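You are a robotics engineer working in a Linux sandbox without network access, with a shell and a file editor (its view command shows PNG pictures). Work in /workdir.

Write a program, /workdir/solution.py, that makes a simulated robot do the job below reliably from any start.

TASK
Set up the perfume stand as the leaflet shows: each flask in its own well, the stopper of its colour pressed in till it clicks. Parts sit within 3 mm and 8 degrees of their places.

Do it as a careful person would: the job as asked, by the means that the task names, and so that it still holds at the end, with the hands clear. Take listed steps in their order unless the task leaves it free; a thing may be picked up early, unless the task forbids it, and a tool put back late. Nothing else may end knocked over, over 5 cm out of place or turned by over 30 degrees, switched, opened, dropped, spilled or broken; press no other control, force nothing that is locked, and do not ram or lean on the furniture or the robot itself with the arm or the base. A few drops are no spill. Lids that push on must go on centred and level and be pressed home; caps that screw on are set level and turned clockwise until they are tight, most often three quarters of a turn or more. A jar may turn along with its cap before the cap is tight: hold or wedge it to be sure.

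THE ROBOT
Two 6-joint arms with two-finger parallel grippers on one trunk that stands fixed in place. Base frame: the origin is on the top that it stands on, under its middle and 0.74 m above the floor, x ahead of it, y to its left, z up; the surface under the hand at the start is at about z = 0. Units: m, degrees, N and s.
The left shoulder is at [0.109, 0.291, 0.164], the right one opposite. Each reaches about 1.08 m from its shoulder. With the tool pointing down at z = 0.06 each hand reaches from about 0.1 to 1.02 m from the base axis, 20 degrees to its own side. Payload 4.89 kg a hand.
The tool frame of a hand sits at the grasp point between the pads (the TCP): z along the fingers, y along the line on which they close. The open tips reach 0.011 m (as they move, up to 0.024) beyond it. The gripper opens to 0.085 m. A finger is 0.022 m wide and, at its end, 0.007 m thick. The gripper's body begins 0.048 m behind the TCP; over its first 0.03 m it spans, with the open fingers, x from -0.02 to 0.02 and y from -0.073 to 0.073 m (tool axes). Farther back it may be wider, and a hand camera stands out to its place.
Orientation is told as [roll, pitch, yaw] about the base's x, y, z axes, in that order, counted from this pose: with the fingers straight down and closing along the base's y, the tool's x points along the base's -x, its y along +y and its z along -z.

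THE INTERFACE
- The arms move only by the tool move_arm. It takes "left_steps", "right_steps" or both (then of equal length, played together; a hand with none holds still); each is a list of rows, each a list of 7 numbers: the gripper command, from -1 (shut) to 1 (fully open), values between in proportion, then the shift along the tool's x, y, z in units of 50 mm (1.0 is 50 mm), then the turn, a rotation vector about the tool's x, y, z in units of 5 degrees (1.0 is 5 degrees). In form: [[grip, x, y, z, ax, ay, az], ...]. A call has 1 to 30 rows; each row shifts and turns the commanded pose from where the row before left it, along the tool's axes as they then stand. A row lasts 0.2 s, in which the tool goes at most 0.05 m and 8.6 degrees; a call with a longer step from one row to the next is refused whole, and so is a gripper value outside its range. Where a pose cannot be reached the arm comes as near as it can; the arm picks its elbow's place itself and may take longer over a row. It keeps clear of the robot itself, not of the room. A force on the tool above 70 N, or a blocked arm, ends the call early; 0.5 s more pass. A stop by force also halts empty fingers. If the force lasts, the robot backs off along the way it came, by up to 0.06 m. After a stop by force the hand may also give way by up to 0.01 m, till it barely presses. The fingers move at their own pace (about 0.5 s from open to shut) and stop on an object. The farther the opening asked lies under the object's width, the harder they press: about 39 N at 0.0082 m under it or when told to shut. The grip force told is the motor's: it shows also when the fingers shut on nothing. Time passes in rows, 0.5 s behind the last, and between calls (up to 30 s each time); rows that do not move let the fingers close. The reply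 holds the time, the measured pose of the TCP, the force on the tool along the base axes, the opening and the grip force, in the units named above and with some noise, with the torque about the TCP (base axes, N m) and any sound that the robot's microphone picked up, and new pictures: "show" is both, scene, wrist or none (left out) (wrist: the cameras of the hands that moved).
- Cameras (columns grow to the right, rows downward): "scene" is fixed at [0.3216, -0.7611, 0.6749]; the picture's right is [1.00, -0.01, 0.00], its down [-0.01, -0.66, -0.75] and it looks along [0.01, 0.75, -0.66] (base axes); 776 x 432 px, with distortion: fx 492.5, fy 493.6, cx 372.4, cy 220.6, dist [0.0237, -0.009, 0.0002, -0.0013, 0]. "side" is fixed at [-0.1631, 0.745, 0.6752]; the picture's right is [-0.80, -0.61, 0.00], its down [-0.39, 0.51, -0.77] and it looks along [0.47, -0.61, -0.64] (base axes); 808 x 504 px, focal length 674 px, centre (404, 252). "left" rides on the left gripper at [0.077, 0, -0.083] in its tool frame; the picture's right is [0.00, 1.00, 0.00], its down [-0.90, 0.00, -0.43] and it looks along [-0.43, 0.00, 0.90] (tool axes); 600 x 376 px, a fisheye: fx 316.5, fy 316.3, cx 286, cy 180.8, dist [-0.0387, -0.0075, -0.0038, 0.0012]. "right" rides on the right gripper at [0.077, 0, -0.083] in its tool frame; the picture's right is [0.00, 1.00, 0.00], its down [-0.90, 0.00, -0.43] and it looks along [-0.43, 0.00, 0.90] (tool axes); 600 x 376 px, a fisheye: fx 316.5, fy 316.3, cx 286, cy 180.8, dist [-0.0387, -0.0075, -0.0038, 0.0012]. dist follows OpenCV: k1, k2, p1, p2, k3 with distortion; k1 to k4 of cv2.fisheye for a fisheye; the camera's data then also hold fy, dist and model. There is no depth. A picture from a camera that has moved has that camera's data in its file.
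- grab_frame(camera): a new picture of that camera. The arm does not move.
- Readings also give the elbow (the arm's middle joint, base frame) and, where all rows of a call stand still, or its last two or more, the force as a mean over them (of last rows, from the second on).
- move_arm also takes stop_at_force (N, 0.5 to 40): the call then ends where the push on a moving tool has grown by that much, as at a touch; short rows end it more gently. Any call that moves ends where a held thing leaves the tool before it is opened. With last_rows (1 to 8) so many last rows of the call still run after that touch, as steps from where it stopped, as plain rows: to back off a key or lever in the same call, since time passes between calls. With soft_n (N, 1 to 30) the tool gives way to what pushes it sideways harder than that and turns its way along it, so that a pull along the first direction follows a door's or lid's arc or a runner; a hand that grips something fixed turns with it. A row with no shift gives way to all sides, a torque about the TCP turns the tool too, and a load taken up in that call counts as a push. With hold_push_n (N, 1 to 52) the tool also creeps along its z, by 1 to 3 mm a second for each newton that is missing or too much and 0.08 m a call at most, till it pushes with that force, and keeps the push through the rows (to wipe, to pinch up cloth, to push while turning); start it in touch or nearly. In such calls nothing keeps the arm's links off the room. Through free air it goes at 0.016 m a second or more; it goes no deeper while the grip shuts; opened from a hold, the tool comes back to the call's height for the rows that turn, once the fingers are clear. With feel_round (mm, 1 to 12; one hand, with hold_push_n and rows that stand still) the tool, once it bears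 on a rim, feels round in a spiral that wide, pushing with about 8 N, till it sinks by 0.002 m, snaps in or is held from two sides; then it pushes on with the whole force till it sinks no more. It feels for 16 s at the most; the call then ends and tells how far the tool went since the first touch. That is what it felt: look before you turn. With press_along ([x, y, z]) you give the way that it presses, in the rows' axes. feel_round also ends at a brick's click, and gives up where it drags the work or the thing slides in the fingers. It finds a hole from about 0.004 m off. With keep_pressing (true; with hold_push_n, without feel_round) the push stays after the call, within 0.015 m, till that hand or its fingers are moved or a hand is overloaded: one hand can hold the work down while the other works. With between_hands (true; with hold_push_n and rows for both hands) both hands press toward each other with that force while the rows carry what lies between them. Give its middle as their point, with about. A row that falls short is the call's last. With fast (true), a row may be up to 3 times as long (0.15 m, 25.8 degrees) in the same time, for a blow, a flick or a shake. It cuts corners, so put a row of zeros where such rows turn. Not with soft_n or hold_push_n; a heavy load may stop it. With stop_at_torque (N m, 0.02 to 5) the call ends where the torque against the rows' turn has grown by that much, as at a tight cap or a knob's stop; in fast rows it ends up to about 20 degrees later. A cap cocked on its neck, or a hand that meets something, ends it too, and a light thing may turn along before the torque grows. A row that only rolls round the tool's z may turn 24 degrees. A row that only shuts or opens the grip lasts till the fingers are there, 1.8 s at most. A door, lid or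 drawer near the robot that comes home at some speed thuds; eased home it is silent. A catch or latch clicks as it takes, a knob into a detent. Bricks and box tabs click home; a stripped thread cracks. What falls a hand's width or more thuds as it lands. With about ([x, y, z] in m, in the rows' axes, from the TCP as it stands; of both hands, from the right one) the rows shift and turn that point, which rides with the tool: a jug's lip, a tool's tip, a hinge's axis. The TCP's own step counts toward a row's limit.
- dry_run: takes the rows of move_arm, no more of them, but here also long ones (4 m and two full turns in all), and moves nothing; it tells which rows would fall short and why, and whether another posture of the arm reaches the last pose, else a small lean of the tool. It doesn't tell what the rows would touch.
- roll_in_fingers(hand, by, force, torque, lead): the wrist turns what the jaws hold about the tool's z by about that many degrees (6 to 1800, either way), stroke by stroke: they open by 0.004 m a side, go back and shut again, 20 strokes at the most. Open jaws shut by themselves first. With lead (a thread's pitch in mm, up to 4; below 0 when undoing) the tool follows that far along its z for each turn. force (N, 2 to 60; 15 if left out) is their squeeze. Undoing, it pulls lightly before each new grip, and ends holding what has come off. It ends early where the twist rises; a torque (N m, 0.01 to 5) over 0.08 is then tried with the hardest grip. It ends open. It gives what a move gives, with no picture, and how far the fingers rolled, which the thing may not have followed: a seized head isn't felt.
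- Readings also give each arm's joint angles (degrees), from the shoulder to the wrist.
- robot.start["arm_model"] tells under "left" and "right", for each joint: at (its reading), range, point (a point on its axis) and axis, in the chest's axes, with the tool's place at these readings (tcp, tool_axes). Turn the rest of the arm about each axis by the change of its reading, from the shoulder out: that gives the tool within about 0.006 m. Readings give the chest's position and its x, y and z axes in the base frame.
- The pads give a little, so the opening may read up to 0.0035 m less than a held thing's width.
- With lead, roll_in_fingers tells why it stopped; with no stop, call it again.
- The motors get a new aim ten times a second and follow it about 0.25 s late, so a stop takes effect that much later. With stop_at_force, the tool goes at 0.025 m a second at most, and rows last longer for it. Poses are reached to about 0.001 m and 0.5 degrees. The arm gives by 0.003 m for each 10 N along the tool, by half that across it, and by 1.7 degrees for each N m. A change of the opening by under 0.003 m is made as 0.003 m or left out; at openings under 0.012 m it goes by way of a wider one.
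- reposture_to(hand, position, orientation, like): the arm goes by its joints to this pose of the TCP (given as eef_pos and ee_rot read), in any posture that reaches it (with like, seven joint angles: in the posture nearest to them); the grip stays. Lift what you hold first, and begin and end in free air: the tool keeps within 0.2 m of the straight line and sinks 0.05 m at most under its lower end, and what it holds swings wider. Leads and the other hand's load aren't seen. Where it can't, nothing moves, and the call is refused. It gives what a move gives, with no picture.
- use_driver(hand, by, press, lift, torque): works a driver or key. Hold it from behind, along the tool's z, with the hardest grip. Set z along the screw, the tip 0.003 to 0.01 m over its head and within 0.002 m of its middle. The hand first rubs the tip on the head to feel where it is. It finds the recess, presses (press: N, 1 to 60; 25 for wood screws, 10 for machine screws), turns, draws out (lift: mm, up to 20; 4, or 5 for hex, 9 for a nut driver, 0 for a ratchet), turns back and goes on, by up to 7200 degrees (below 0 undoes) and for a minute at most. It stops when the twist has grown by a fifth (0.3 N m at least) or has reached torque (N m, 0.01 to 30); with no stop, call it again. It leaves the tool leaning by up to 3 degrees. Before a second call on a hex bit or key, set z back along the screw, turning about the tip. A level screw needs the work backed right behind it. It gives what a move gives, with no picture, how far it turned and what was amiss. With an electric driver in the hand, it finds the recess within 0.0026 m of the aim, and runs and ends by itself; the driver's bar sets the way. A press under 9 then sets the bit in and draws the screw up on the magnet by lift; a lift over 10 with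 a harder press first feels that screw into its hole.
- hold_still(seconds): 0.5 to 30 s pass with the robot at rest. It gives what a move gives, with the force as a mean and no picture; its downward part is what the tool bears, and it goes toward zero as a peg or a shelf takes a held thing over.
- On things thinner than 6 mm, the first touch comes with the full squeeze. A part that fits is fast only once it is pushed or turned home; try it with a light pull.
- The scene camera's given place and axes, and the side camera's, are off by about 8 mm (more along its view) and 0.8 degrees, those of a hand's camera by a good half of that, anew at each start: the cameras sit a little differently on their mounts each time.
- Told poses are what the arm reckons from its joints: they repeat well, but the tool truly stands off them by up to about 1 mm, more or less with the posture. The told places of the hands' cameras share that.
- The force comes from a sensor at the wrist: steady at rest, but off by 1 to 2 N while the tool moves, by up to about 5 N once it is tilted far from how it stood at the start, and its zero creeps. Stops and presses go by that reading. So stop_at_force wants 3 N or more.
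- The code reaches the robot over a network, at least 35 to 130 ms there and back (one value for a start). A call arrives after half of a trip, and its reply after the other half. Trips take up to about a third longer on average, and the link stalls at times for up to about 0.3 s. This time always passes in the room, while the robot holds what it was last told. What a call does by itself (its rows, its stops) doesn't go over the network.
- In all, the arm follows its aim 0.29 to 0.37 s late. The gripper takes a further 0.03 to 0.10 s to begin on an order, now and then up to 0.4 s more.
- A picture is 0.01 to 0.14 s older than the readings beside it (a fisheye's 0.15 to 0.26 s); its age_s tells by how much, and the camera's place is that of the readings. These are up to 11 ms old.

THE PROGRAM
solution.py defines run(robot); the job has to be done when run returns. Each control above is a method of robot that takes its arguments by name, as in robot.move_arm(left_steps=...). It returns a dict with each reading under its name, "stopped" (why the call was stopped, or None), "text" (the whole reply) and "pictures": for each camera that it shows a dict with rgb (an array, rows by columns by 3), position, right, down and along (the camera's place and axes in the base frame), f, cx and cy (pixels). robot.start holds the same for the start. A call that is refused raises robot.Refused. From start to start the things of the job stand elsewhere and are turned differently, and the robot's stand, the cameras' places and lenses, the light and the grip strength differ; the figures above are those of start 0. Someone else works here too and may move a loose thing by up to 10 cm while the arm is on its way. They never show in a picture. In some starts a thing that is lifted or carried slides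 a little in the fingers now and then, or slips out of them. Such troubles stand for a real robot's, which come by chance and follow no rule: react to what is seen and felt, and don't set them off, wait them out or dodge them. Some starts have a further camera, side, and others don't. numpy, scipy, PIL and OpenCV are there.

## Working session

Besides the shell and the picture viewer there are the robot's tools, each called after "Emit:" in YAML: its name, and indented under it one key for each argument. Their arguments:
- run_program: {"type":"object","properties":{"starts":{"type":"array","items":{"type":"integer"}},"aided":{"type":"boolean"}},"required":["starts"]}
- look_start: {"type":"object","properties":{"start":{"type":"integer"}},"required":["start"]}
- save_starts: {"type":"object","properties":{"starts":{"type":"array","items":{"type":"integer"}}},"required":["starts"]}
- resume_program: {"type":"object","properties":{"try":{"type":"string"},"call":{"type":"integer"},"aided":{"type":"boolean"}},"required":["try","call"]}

Start 0 reads:
time: 0.0
left_eef_pos: [0.5029, 0.4446, 0.2994]
left_ee_rot: [0.0, 0.1, 0.0]
left_force: [0.0, 0.0, 0.0]
left_moment: [0.0, 0.0, 0.0]
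left_grip_width: 0.0851
left_gripper_force: 0.1
left_joint angles: [-20.7, -9.0, 0.0, 105.2, 96.1, 90.0, -20.8]
left_elbow: [-0.0002, 0.3899, 0.584]
right_eef_pos: [0.5557, -0.0731, 0.2967]
right_ee_rot: [0.1, 0.0, 0.0]
right_force: [0.0, 0.0, 0.0]
right_moment: [0.0, 0.0, 0.0]
right_grip_width: 0.0851
right_gripper_force: 0.1
right_joint angles: [22.1, 13.5, 0.0, 82.1, 95.7, 89.9, 22.2]
right_elbow: [0.1499, -0.3759, 0.5771]
chest position: [0.0002, -0.0001, 0.1639]
chest axes: [[1.0, 0.0004, 0.0], [-0.0004, 1.0, 0.0], [0.0, 0.0, 1.0]]
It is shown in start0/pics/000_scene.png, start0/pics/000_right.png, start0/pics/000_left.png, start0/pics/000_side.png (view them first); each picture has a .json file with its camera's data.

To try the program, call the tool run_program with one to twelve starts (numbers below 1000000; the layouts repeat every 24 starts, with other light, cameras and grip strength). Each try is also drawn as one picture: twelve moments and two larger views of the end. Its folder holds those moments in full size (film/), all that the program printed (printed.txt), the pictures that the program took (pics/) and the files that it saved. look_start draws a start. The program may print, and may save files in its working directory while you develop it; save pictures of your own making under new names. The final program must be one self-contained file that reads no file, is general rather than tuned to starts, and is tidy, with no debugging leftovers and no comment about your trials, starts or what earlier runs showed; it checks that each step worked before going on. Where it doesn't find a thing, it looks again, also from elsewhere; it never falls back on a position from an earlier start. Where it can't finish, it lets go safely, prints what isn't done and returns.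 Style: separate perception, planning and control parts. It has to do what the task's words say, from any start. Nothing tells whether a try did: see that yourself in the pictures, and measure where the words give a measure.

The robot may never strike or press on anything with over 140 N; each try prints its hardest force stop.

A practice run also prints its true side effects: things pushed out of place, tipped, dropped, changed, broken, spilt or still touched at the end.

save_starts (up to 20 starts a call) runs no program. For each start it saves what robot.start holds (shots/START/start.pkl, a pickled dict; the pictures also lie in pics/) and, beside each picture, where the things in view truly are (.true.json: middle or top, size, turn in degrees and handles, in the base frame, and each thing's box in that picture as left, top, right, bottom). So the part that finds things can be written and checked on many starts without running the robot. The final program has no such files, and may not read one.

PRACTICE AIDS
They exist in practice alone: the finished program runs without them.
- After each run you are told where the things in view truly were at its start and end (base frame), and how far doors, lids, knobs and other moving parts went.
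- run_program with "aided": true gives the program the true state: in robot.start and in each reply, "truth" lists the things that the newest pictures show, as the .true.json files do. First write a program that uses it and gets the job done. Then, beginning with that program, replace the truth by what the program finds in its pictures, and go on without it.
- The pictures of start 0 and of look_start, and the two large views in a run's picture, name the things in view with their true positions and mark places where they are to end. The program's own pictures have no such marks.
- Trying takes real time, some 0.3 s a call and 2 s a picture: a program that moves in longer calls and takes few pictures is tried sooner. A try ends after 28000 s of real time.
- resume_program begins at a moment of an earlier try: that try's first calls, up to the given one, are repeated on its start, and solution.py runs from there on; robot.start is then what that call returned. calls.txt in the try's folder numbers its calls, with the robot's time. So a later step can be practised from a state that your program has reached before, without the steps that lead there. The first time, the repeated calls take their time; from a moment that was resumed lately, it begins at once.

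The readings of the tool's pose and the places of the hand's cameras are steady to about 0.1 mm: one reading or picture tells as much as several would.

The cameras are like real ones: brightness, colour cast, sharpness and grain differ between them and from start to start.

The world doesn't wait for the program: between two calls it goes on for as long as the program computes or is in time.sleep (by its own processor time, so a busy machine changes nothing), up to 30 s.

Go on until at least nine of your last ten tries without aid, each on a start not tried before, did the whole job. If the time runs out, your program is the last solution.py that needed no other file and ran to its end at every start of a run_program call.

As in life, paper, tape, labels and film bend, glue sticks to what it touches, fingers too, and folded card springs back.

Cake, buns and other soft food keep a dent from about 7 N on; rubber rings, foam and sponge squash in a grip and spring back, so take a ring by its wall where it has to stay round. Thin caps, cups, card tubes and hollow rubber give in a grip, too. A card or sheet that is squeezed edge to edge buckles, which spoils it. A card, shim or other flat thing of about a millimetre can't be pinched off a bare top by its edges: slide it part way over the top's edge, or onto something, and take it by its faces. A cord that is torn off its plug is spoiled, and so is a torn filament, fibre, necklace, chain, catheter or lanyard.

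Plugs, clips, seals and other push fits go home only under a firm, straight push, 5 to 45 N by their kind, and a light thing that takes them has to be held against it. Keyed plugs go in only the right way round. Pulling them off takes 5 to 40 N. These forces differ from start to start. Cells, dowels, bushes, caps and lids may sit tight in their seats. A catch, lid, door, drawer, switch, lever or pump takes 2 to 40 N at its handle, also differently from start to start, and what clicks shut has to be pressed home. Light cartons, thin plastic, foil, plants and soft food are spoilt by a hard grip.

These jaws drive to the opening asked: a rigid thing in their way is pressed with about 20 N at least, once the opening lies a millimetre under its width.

```bash
cd /workdir; ls -laR . | head -50; cat start0/pics/*.json; nproc; python3 -V
```

```text
.:
total 16
drwxr-xr-x  4 agent agent 4096 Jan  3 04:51 .
drwxr-xr-x 22 root  root  4096 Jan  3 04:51 ..
drwxr-xr-x  2 agent agent 4096 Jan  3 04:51 pics
drwxr-xr-x  3 agent agent 4096 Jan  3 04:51 start0

./pics:
total 8
drwxr-xr-x 2 agent agent 4096 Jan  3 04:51 .
drwxr-xr-x 4 agent agent 4096 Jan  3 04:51 ..

./start0:
total 12
drwxr-xr-x 3 agent agent 4096 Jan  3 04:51 .
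drwxr-xr-x 4 agent agent 4096 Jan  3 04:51 ..
drwxr-xr-x 2 agent agent 4096 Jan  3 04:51 pics

./start0/pics:
total 1596
drwxr-xr-x 2 agent agent   4096 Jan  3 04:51 .
drwxr-xr-x 3 agent agent   4096 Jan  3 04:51 ..
-rw-r--r-- 1 agent agent    271 Jan  1  1970 000_left.json
-rw-r--r-- 1 agent agent 273410 Jan  1  1970 000_left.png
-rw-r--r-- 1 agent agent    273 Jan  1  1970 000_right.json
-rw-r--r-- 1 agent agent 349759 Jan  1  1970 000_right.png
-rw-r--r-- 1 agent agent    274 Jan  1  1970 000_scene.json
-rw-r--r-- 1 agent agent 483019 Jan  1  1970 000_scene.png
-rw-r--r-- 1 agent agent    198 Jan  1  1970 000_side.json
-rw-r--r-- 1 agent agent 497851 Jan  1  1970 000_side.png
{"position": [0.4257, 0.444, 0.3821], "right": [-0.0008, 1.0, 0.001], "down": [0.9033, 0.0003, 0.4289], "along": [0.4289, 0.0012, -0.9033], "f": 316.5, "cx": 286.0, "cy": 180.8, "fy": 316.3, "dist": [-0.0387, -0.0075, -0.0038, 0.0012], "model": "fisheye", "age_s": 0.206}{"position": [0.4801, -0.0733, 0.379], "right": [-0.0017, 1.0, 0.0024], "down": [0.9027, 0.0005, 0.4304], "along": [0.4304, 0.0028, -0.9027], "f": 316.5, "cx": 286.0, "cy": 180.8, "fy": 316.3, "dist": [-0.0387, -0.0075, -0.0038, 0.0012], "model": "fisheye", "age_s": 0.171}{"position": [0.3216, -0.7611, 0.6749], "right": [1.0, -0.0098, 0.0], "down": [-0.0065, -0.6626, -0.7489], "along": [0.0074, 0.7489, -0.6626], "f": 492.5, "cx": 372.4, "cy": 220.6, "fy": 493.6, "dist": [0.0237, -0.009, 0.0002, -0.0013, 0], "model": "radial", "age_s": 0.035}{"position": [-0.1631, 0.745, 0.6752], "right": [-0.796, -0.6053, 0.0], "down": [-0.3871, 0.5091, -0.7687], "along": [0.4653, -0.6119, -0.6396], "f": 673.5, "cx": 404.0, "cy": 252.0, "age_s": 0.031}2
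Python 3.13.15
```

View /workdir/start0/pics/000_scene.png

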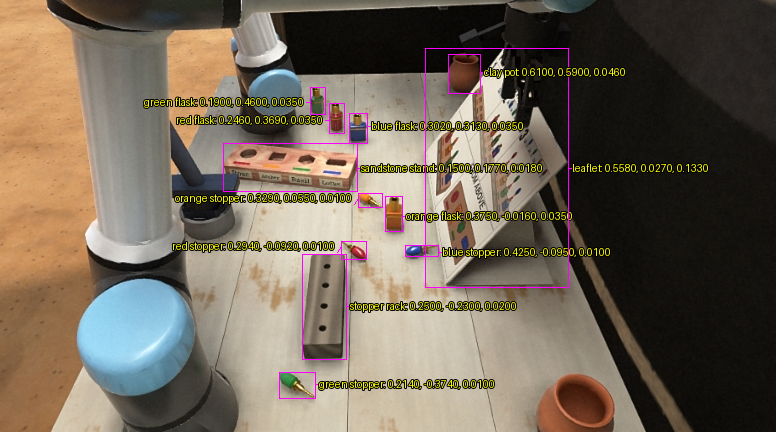

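View /workdir/start0/pics/000_right.png

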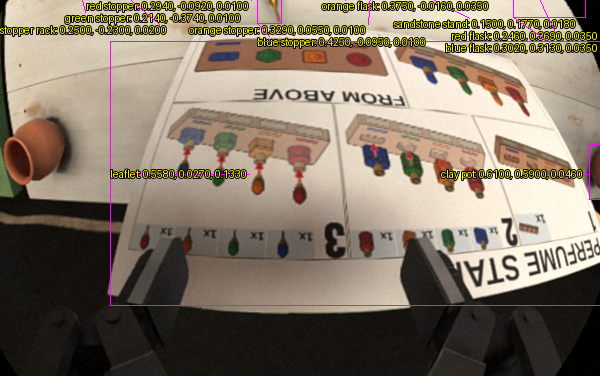

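View /workdir/start0/pics/000_left.png

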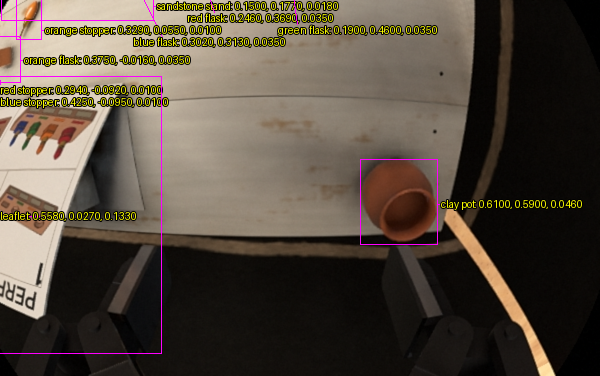

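View /workdir/start0/pics/000_side.png

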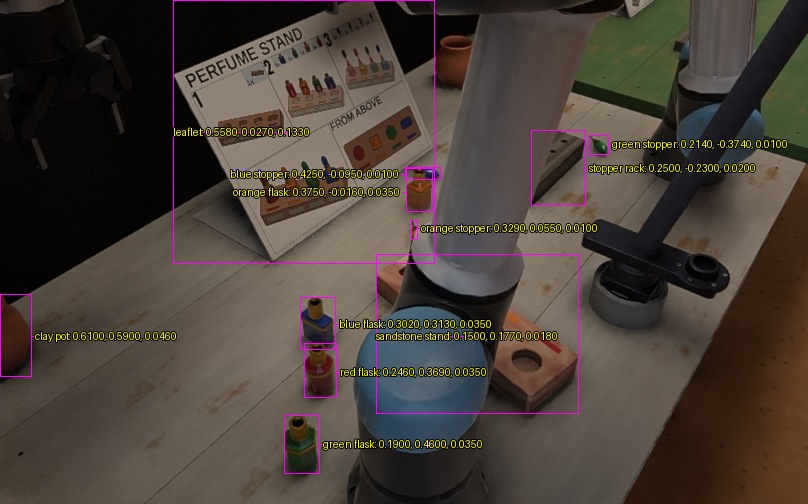

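Emit:
save_starts:
  starts: [0,1,2,3,4,5,6,7,8,9,10,11]

```text
shots/0: start.pkl, pics/000_scene.true.json, pics/000_right.true.json, pics/000_left.true.json, pics/000_side.true.json
shots/1: start.pkl, pics/000_scene.true.json, pics/000_right.true.json, pics/000_left.true.json, pics/000_side.true.json
shots/2: start.pkl, pics/000_scene.true.json, pics/000_right.true.json, pics/000_left.true.json, pics/000_side.true.json
shots/3: start.pkl, pics/000_scene.true.json, pics/000_right.true.json, pics/000_left.true.json, pics/000_side.true.json
shots/4: start.pkl, pics/000_scene.true.json, pics/000_right.true.json, pics/000_left.true.json, pics/000_side.true.json
shots/5: start.pkl, pics/000_scene.true.json, pics/000_right.true.json, pics/000_left.true.json, pics/000_side.true.json
shots/6: start.pkl, pics/000_scene.true.json, pics/000_right.true.json, pics/000_left.true.json, pics/000_side.true.json
shots/7: start.pkl, pics/000_scene.true.json, pics/000_right.true.json, pics/000_left.true.json, pics/000_side.true.json
shots/8: start.pkl, pics/000_scene.true.json, pics/000_right.true.json, pics/000_left.true.json, pics/000_side.true.json
shots/9: start.pkl, pics/000_scene.true.json, pics/000_right.true.json, pics/000_left.true.json, pics/000_side.true.json
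shots/10: start.pkl, pics/000_scene.true.json, pics/000_right.true.json, pics/000_left.true.json, pics/000_side.true.json
shots/11: start.pkl, pics/000_scene.true.json, pics/000_right.true.json, pics/000_left.true.json, pics/000_side.true.json
```

Emit:
save_starts:
  starts: [12,13,14,15,16,17,18,19,20,21,22,23]

```text
shots/12: start.pkl, pics/000_scene.true.json, pics/000_right.true.json, pics/000_left.true.json, pics/000_side.true.json
shots/13: start.pkl, pics/000_scene.true.json, pics/000_right.true.json, pics/000_left.true.json, pics/000_side.true.json
shots/14: start.pkl, pics/000_scene.true.json, pics/000_right.true.json, pics/000_left.true.json, pics/000_side.true.json
shots/15: start.pkl, pics/000_scene.true.json, pics/000_right.true.json, pics/000_left.true.json, pics/000_side.true.json
shots/16: start.pkl, pics/000_scene.true.json, pics/000_right.true.json, pics/000_left.true.json, pics/000_side.true.json
shots/17: start.pkl, pics/000_scene.true.json, pics/000_right.true.json, pics/000_left.true.json, pics/000_side.true.json
shots/18: start.pkl, pics/000_scene.true.json, pics/000_right.true.json, pics/000_left.true.json, pics/000_side.true.json
shots/19: start.pkl, pics/000_scene.true.json, pics/000_right.true.json, pics/000_left.true.json, pics/000_side.true.json
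shots/20: start.pkl, pics/000_scene.true.json, pics/000_right.true.json, pics/000_left.true.json, pics/000_side.true.json
shots/21: start.pkl, pics/000_scene.true.json, pics/000_right.true.json, pics/000_left.true.json, pics/000_side.true.json
shots/22: start.pkl, pics/000_scene.true.json, pics/000_right.true.json, pics/000_left.true.json, pics/000_side.true.json
shots/23: start.pkl, pics/000_scene.true.json, pics/000_right.true.json, pics/000_left.true.json, pics/000_side.true.json
```

```bash
cd /workdir; ls shots/0/pics; cat shots/0/pics/000_scene.true.json; echo; python3 -c "
import pickle
s=pickle.load(open('shots/0/start.pkl','rb'))
for k,v in s.items():
    if k=='pictures':
        for c,p in v.items(): print(c,{a:(b if a!='rgb' else b.shape) for a,b in p.items()})
    else: print(k,repr(v))
"; pip list 2>/dev/null; free -g
```

```text
000_left.json
000_left.png
000_left.true.json
000_right.json
000_right.png
000_right.true.json
000_scene.json
000_scene.png
000_scene.true.json
000_side.json
000_side.png
000_side.true.json
{"time_s": 0.0, "things": [{"name": "sandstone stand", "centre": [0.15, 0.177, 0.018], "size": [0.29, 0.095, 0.036], "yaw": -12.0, "tilt": 0, "foot_top_z": [0.0, 0.036], "box": [223, 143, 357, 191]}, {"name": "red flask", "centre": [0.246, 0.369, 0.035], "size": [0.036, 0.036, 0.07], "yaw": 27.0, "tilt": 0, "foot_top_z": [0.0, 0.07], "box": [329, 103, 344, 133]}, {"name": "orange flask", "centre": [0.375, -0.016, 0.035], "size": [0.033, 0.033, 0.07], "yaw": -93.0, "tilt": 0, "foot_top_z": [0.0, 0.07], "box": [385, 196, 402, 231]}, {"name": "green flask", "centre": [0.19, 0.46, 0.035], "size": [0.034, 0.039, 0.07], "yaw": -76.0, "tilt": 0, "foot_top_z": [0.0, 0.07], "box": [310, 87, 325, 114]}, {"name": "blue flask", "centre": [0.302, 0.313, 0.035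], "size": [0.044, 0.023, 0.07], "yaw": -178.0, "tilt": 0, "foot_top_z": [0.0, 0.07], "box": [349, 113, 367, 143]}, {"name": "red stopper", "centre": [0.294, -0.092, 0.01], "size": [0.019, 0.019, 0.066], "yaw": 135.0, "tilt": 90, "foot_top_z": [0.0, 0.019], "box": [341, 241, 366, 259]}, {"name": "orange stopper", "centre": [0.329, 0.055, 0.01], "size": [0.019, 0.019, 0.066], "yaw": -42.0, "tilt": 90, "foot_top_z": [0.0, 0.019], "box": [358, 193, 382, 207]}, {"name": "green stopper", "centre": [0.214, -0.374, 0.01], "size": [0.019, 0.019, 0.066], "yaw": -36.0, "tilt": 90, "foot_top_z": [0.0, 0.019], "box": [279, 372, 315, 398]}, {"name": "blue stopper", "centre": [0.425, -0.095, 0.01], "size": [0.019, 0.019, 0.066], "yaw": 15.0, "tilt": 90, "foot_top_z": [0.0, 0.019], "box": [405, 245, 438, 256]}, {"name": "leaflet", "centre": [0.558, 0.027, 0.133], "size": [0.42, 0.193, 0.265], "yaw": -91.0, "tilt": 0, "foot_top_z": [0.0, 0.265], "box": [425, 48, 568, 287]}, {"name": "clay pot", "centre": [0.61, 0.59, 0.046], "size": [0.092, 0.09, 0.091], "yaw": -90.0, "tilt": 0, "foot_top_z": [0.0, 0.091], "box": [448, 54, 480, 93]}, {"name": "stopper rack", "centre": [0.25, -0.23, 0.02], "size": [0.19, 0.06, 0.04], "yaw": -90.0, "tilt": 0, "foot_top_z": [0.0, 0.04], "box": [302, 254, 346, 359]}]}
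stopped None
text 'time: 0.0\nleft_eef_pos: [0.5029, 0.4446, 0.2994]\nleft_ee_rot: [0.0, 0.1, 0.0]\nleft_force: [0.0, 0.0, 0.0]\nleft_moment: [0.0, 0.0, 0.0]\nleft_grip_width: 0.0851\nleft_gripper_force: 0.1\nleft_joint angles: [-20.7, -9.0, 0.0, 105.2, 96.1, 90.0, -20.8]\nleft_elbow: [-0.0002, 0.3899, 0.584]\nright_eef_pos: [0.5557, -0.0731, 0.2967]\nright_ee_rot: [0.1, 0.0, 0.0]\nright_force: [0.0, 0.0, 0.0]\nright_moment: [0.0, 0.0, 0.0]\nright_grip_width: 0.0851\nright_gripper_force: 0.1\nright_joint angles: [22.1, 13.5, 0.0, 82.1, 95.7, 89.9, 22.2]\nright_elbow: [0.1499, -0.3759, 0.5771]\nchest position: [0.0002, -0.0001, 0.1639]\nchest axes: [[1.0, 0.0004, 0.0], [-0.0004, 1.0, 0.0], [0.0, 0.0, 1.0]]'
time 0.0
left_eef_pos [0.5029, 0.4446, 0.2994]
left_ee_rot [0.0, 0.1, 0.0]
left_force [0.0, 0.0, 0.0]
left_moment [0.0, 0.0, 0.0]
left_grip_width 0.0851
left_gripper_force 0.1
left_joint angles [-20.7, -9.0, 0.0, 105.2, 96.1, 90.0, -20.8]
left_elbow [-0.0002, 0.3899, 0.584]
right_eef_pos [0.5557, -0.0731, 0.2967]
right_ee_rot [0.1, 0.0, 0.0]
right_force [0.0, 0.0, 0.0]
right_moment [0.0, 0.0, 0.0]
right_grip_width 0.0851
right_gripper_force 0.1
right_joint angles [22.1, 13.5, 0.0, 82.1, 95.7, 89.9, 22.2]
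right_elbow [0.1499, -0.3759, 0.5771]
chest position [0.0002, -0.0001, 0.1639]
chest axes [[1.0, 0.0004, 0.0], [-0.0004, 1.0, 0.0], [0.0, 0.0, 1.0]]
scene {'position': array([ 0.3216, -0.7611,  0.6749]), 'right': array([ 1.    , -0.0098,  0.    ]), 'down': array([-0.0065, -0.6626, -0.7489]), 'along': array([ 0.0074,  0.7489, -0.6626]), 'f': 492.5, 'cx': 372.4, 'cy': 220.6, 'fy': 493.6, 'dist': array([ 0.0237, -0.009 ,  0.0002, -0.0013,  0.    ]), 'model': 'radial', 'age_s': 0.035, 'rgb': (432, 776, 3)}
right {'position': array([ 0.4801, -0.0733,  0.379 ]), 'right': array([-0.0017,  1.    ,  0.0024]), 'down': array([9.027e-01, 5.000e-04, 4.304e-01]), 'along': array([ 0.4304,  0.0028, -0.9027]), 'f': 316.5, 'cx': 286.0, 'cy': 180.8, 'fy': 316.3, 'dist': array([-0.0387, -0.0075, -0.0038,  0.0012]), 'model': 'fisheye', 'age_s': 0.171, 'rgb': (376, 600, 3)}
left {'position': array([0.4257, 0.444 , 0.3821]), 'right': array([-8.e-04,  1.e+00,  1.e-03]), 'down': array([9.033e-01, 3.000e-04, 4.289e-01]), 'along': array([ 0.4289,  0.0012, -0.9033]), 'f': 316.5, 'cx': 286.0, 'cy': 180.8, 'fy': 316.3, 'dist': array([-0.0387, -0.0075, -0.0038,  0.0012]), 'model': 'fisheye', 'age_s': 0.206, 'rgb': (376, 600, 3)}
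side {'position': array([-0.1631,  0.745 ,  0.6752]), 'right': array([-0.796 , -0.6053,  0.    ]), 'down': array([-0.3871,  0.5091, -0.7687]), 'along': array([ 0.4653, -0.6119, -0.6396]), 'f': 673.5, 'cx': 404.0, 'cy': 252.0, 'age_s': 0.031, 'rgb': (504, 808, 3)}
arm_model {'left': {'at': [-20.72, -8.98, 0.0, 105.17, 96.12, 90.02, -20.76], 'range': [[-170.0, 170.0], [-95.0, 112.0], [0.0, 0.0], [2.0, 164.0], [-66.0, 273.0], [-170.0, 170.0], [-175.0, 175.0]], 'point': [[0.06, 0.42, 0.0], [0.1088, 0.2909, 0.0], [0.1088, 0.2909, 0.0], [0.0004, 0.39, 0.4198], [0.3649, 0.5279, 0.3776], [0.4099, 0.4091, 0.3776], [0.5033, 0.4444, 0.2775]], 'axis': [[0.0, 0.0, -1.0], [-0.3538, 0.9353, 0.0], [0.0, 0.0, 0.0], [-0.3538, 0.9353, 0.0], [0.3538, -0.9353, 0.0], [0.9353, 0.3538, -0.0012], [0.0012, 0.0, 1.0]], 'slides': [False, False, False, False, False, False, False], 'tcp': [0.5031, 0.4444, 0.1354], 'tool_axes': [[-1.0, 0.0008, 0.0012], [0.0008, 1.0, 0.0], [-0.0012, 0.0, -1.0]]}, 'right': {'at': [22.14, 13.54, 0.0, 82.1, 95.71, 89.94, 22.16], 'range': [[-170.0, 170.0], [-95.0, 112.0], [0.0, 0.0], [2.0, 164.0], [-66.0, 273.0], [-170.0, 170.0], [-175.0, 175.0]], 'point': [[0.06, -0.42, 0.0], [0.008, -0.2922, 0.0], [0.008, -0.2922, 0.0], [0.1495, -0.376, 0.4132], [0.5109, -0.229, 0.3747], [0.463, -0.1113, 0.3747], [0.5557, -0.0735, 0.2748]], 'axis': [[0.0, 0.0, 1.0], [-0.3769, 0.9262, 0.0], [0.0, 0.0, 0.0], [-0.3769, 0.9262, 0.0], [0.3769, -0.9262, 0.0], [-0.9262, -0.3769, -0.0012], [0.0007, 0.0015, -1.0]], 'slides': [False, False, False, False, False, False, False], 'tcp': [0.5558, -0.0733, 0.1328], 'tool_axes': [[-1.0, 0.0002, -0.0007], [0.0002, 1.0, 0.0015], [0.0007, 0.0015, -1.0]]}}
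               total        used        free      shared  buff/cache   available
Mem:               3           0           3           0           0           3
Swap:              0           0           0
```

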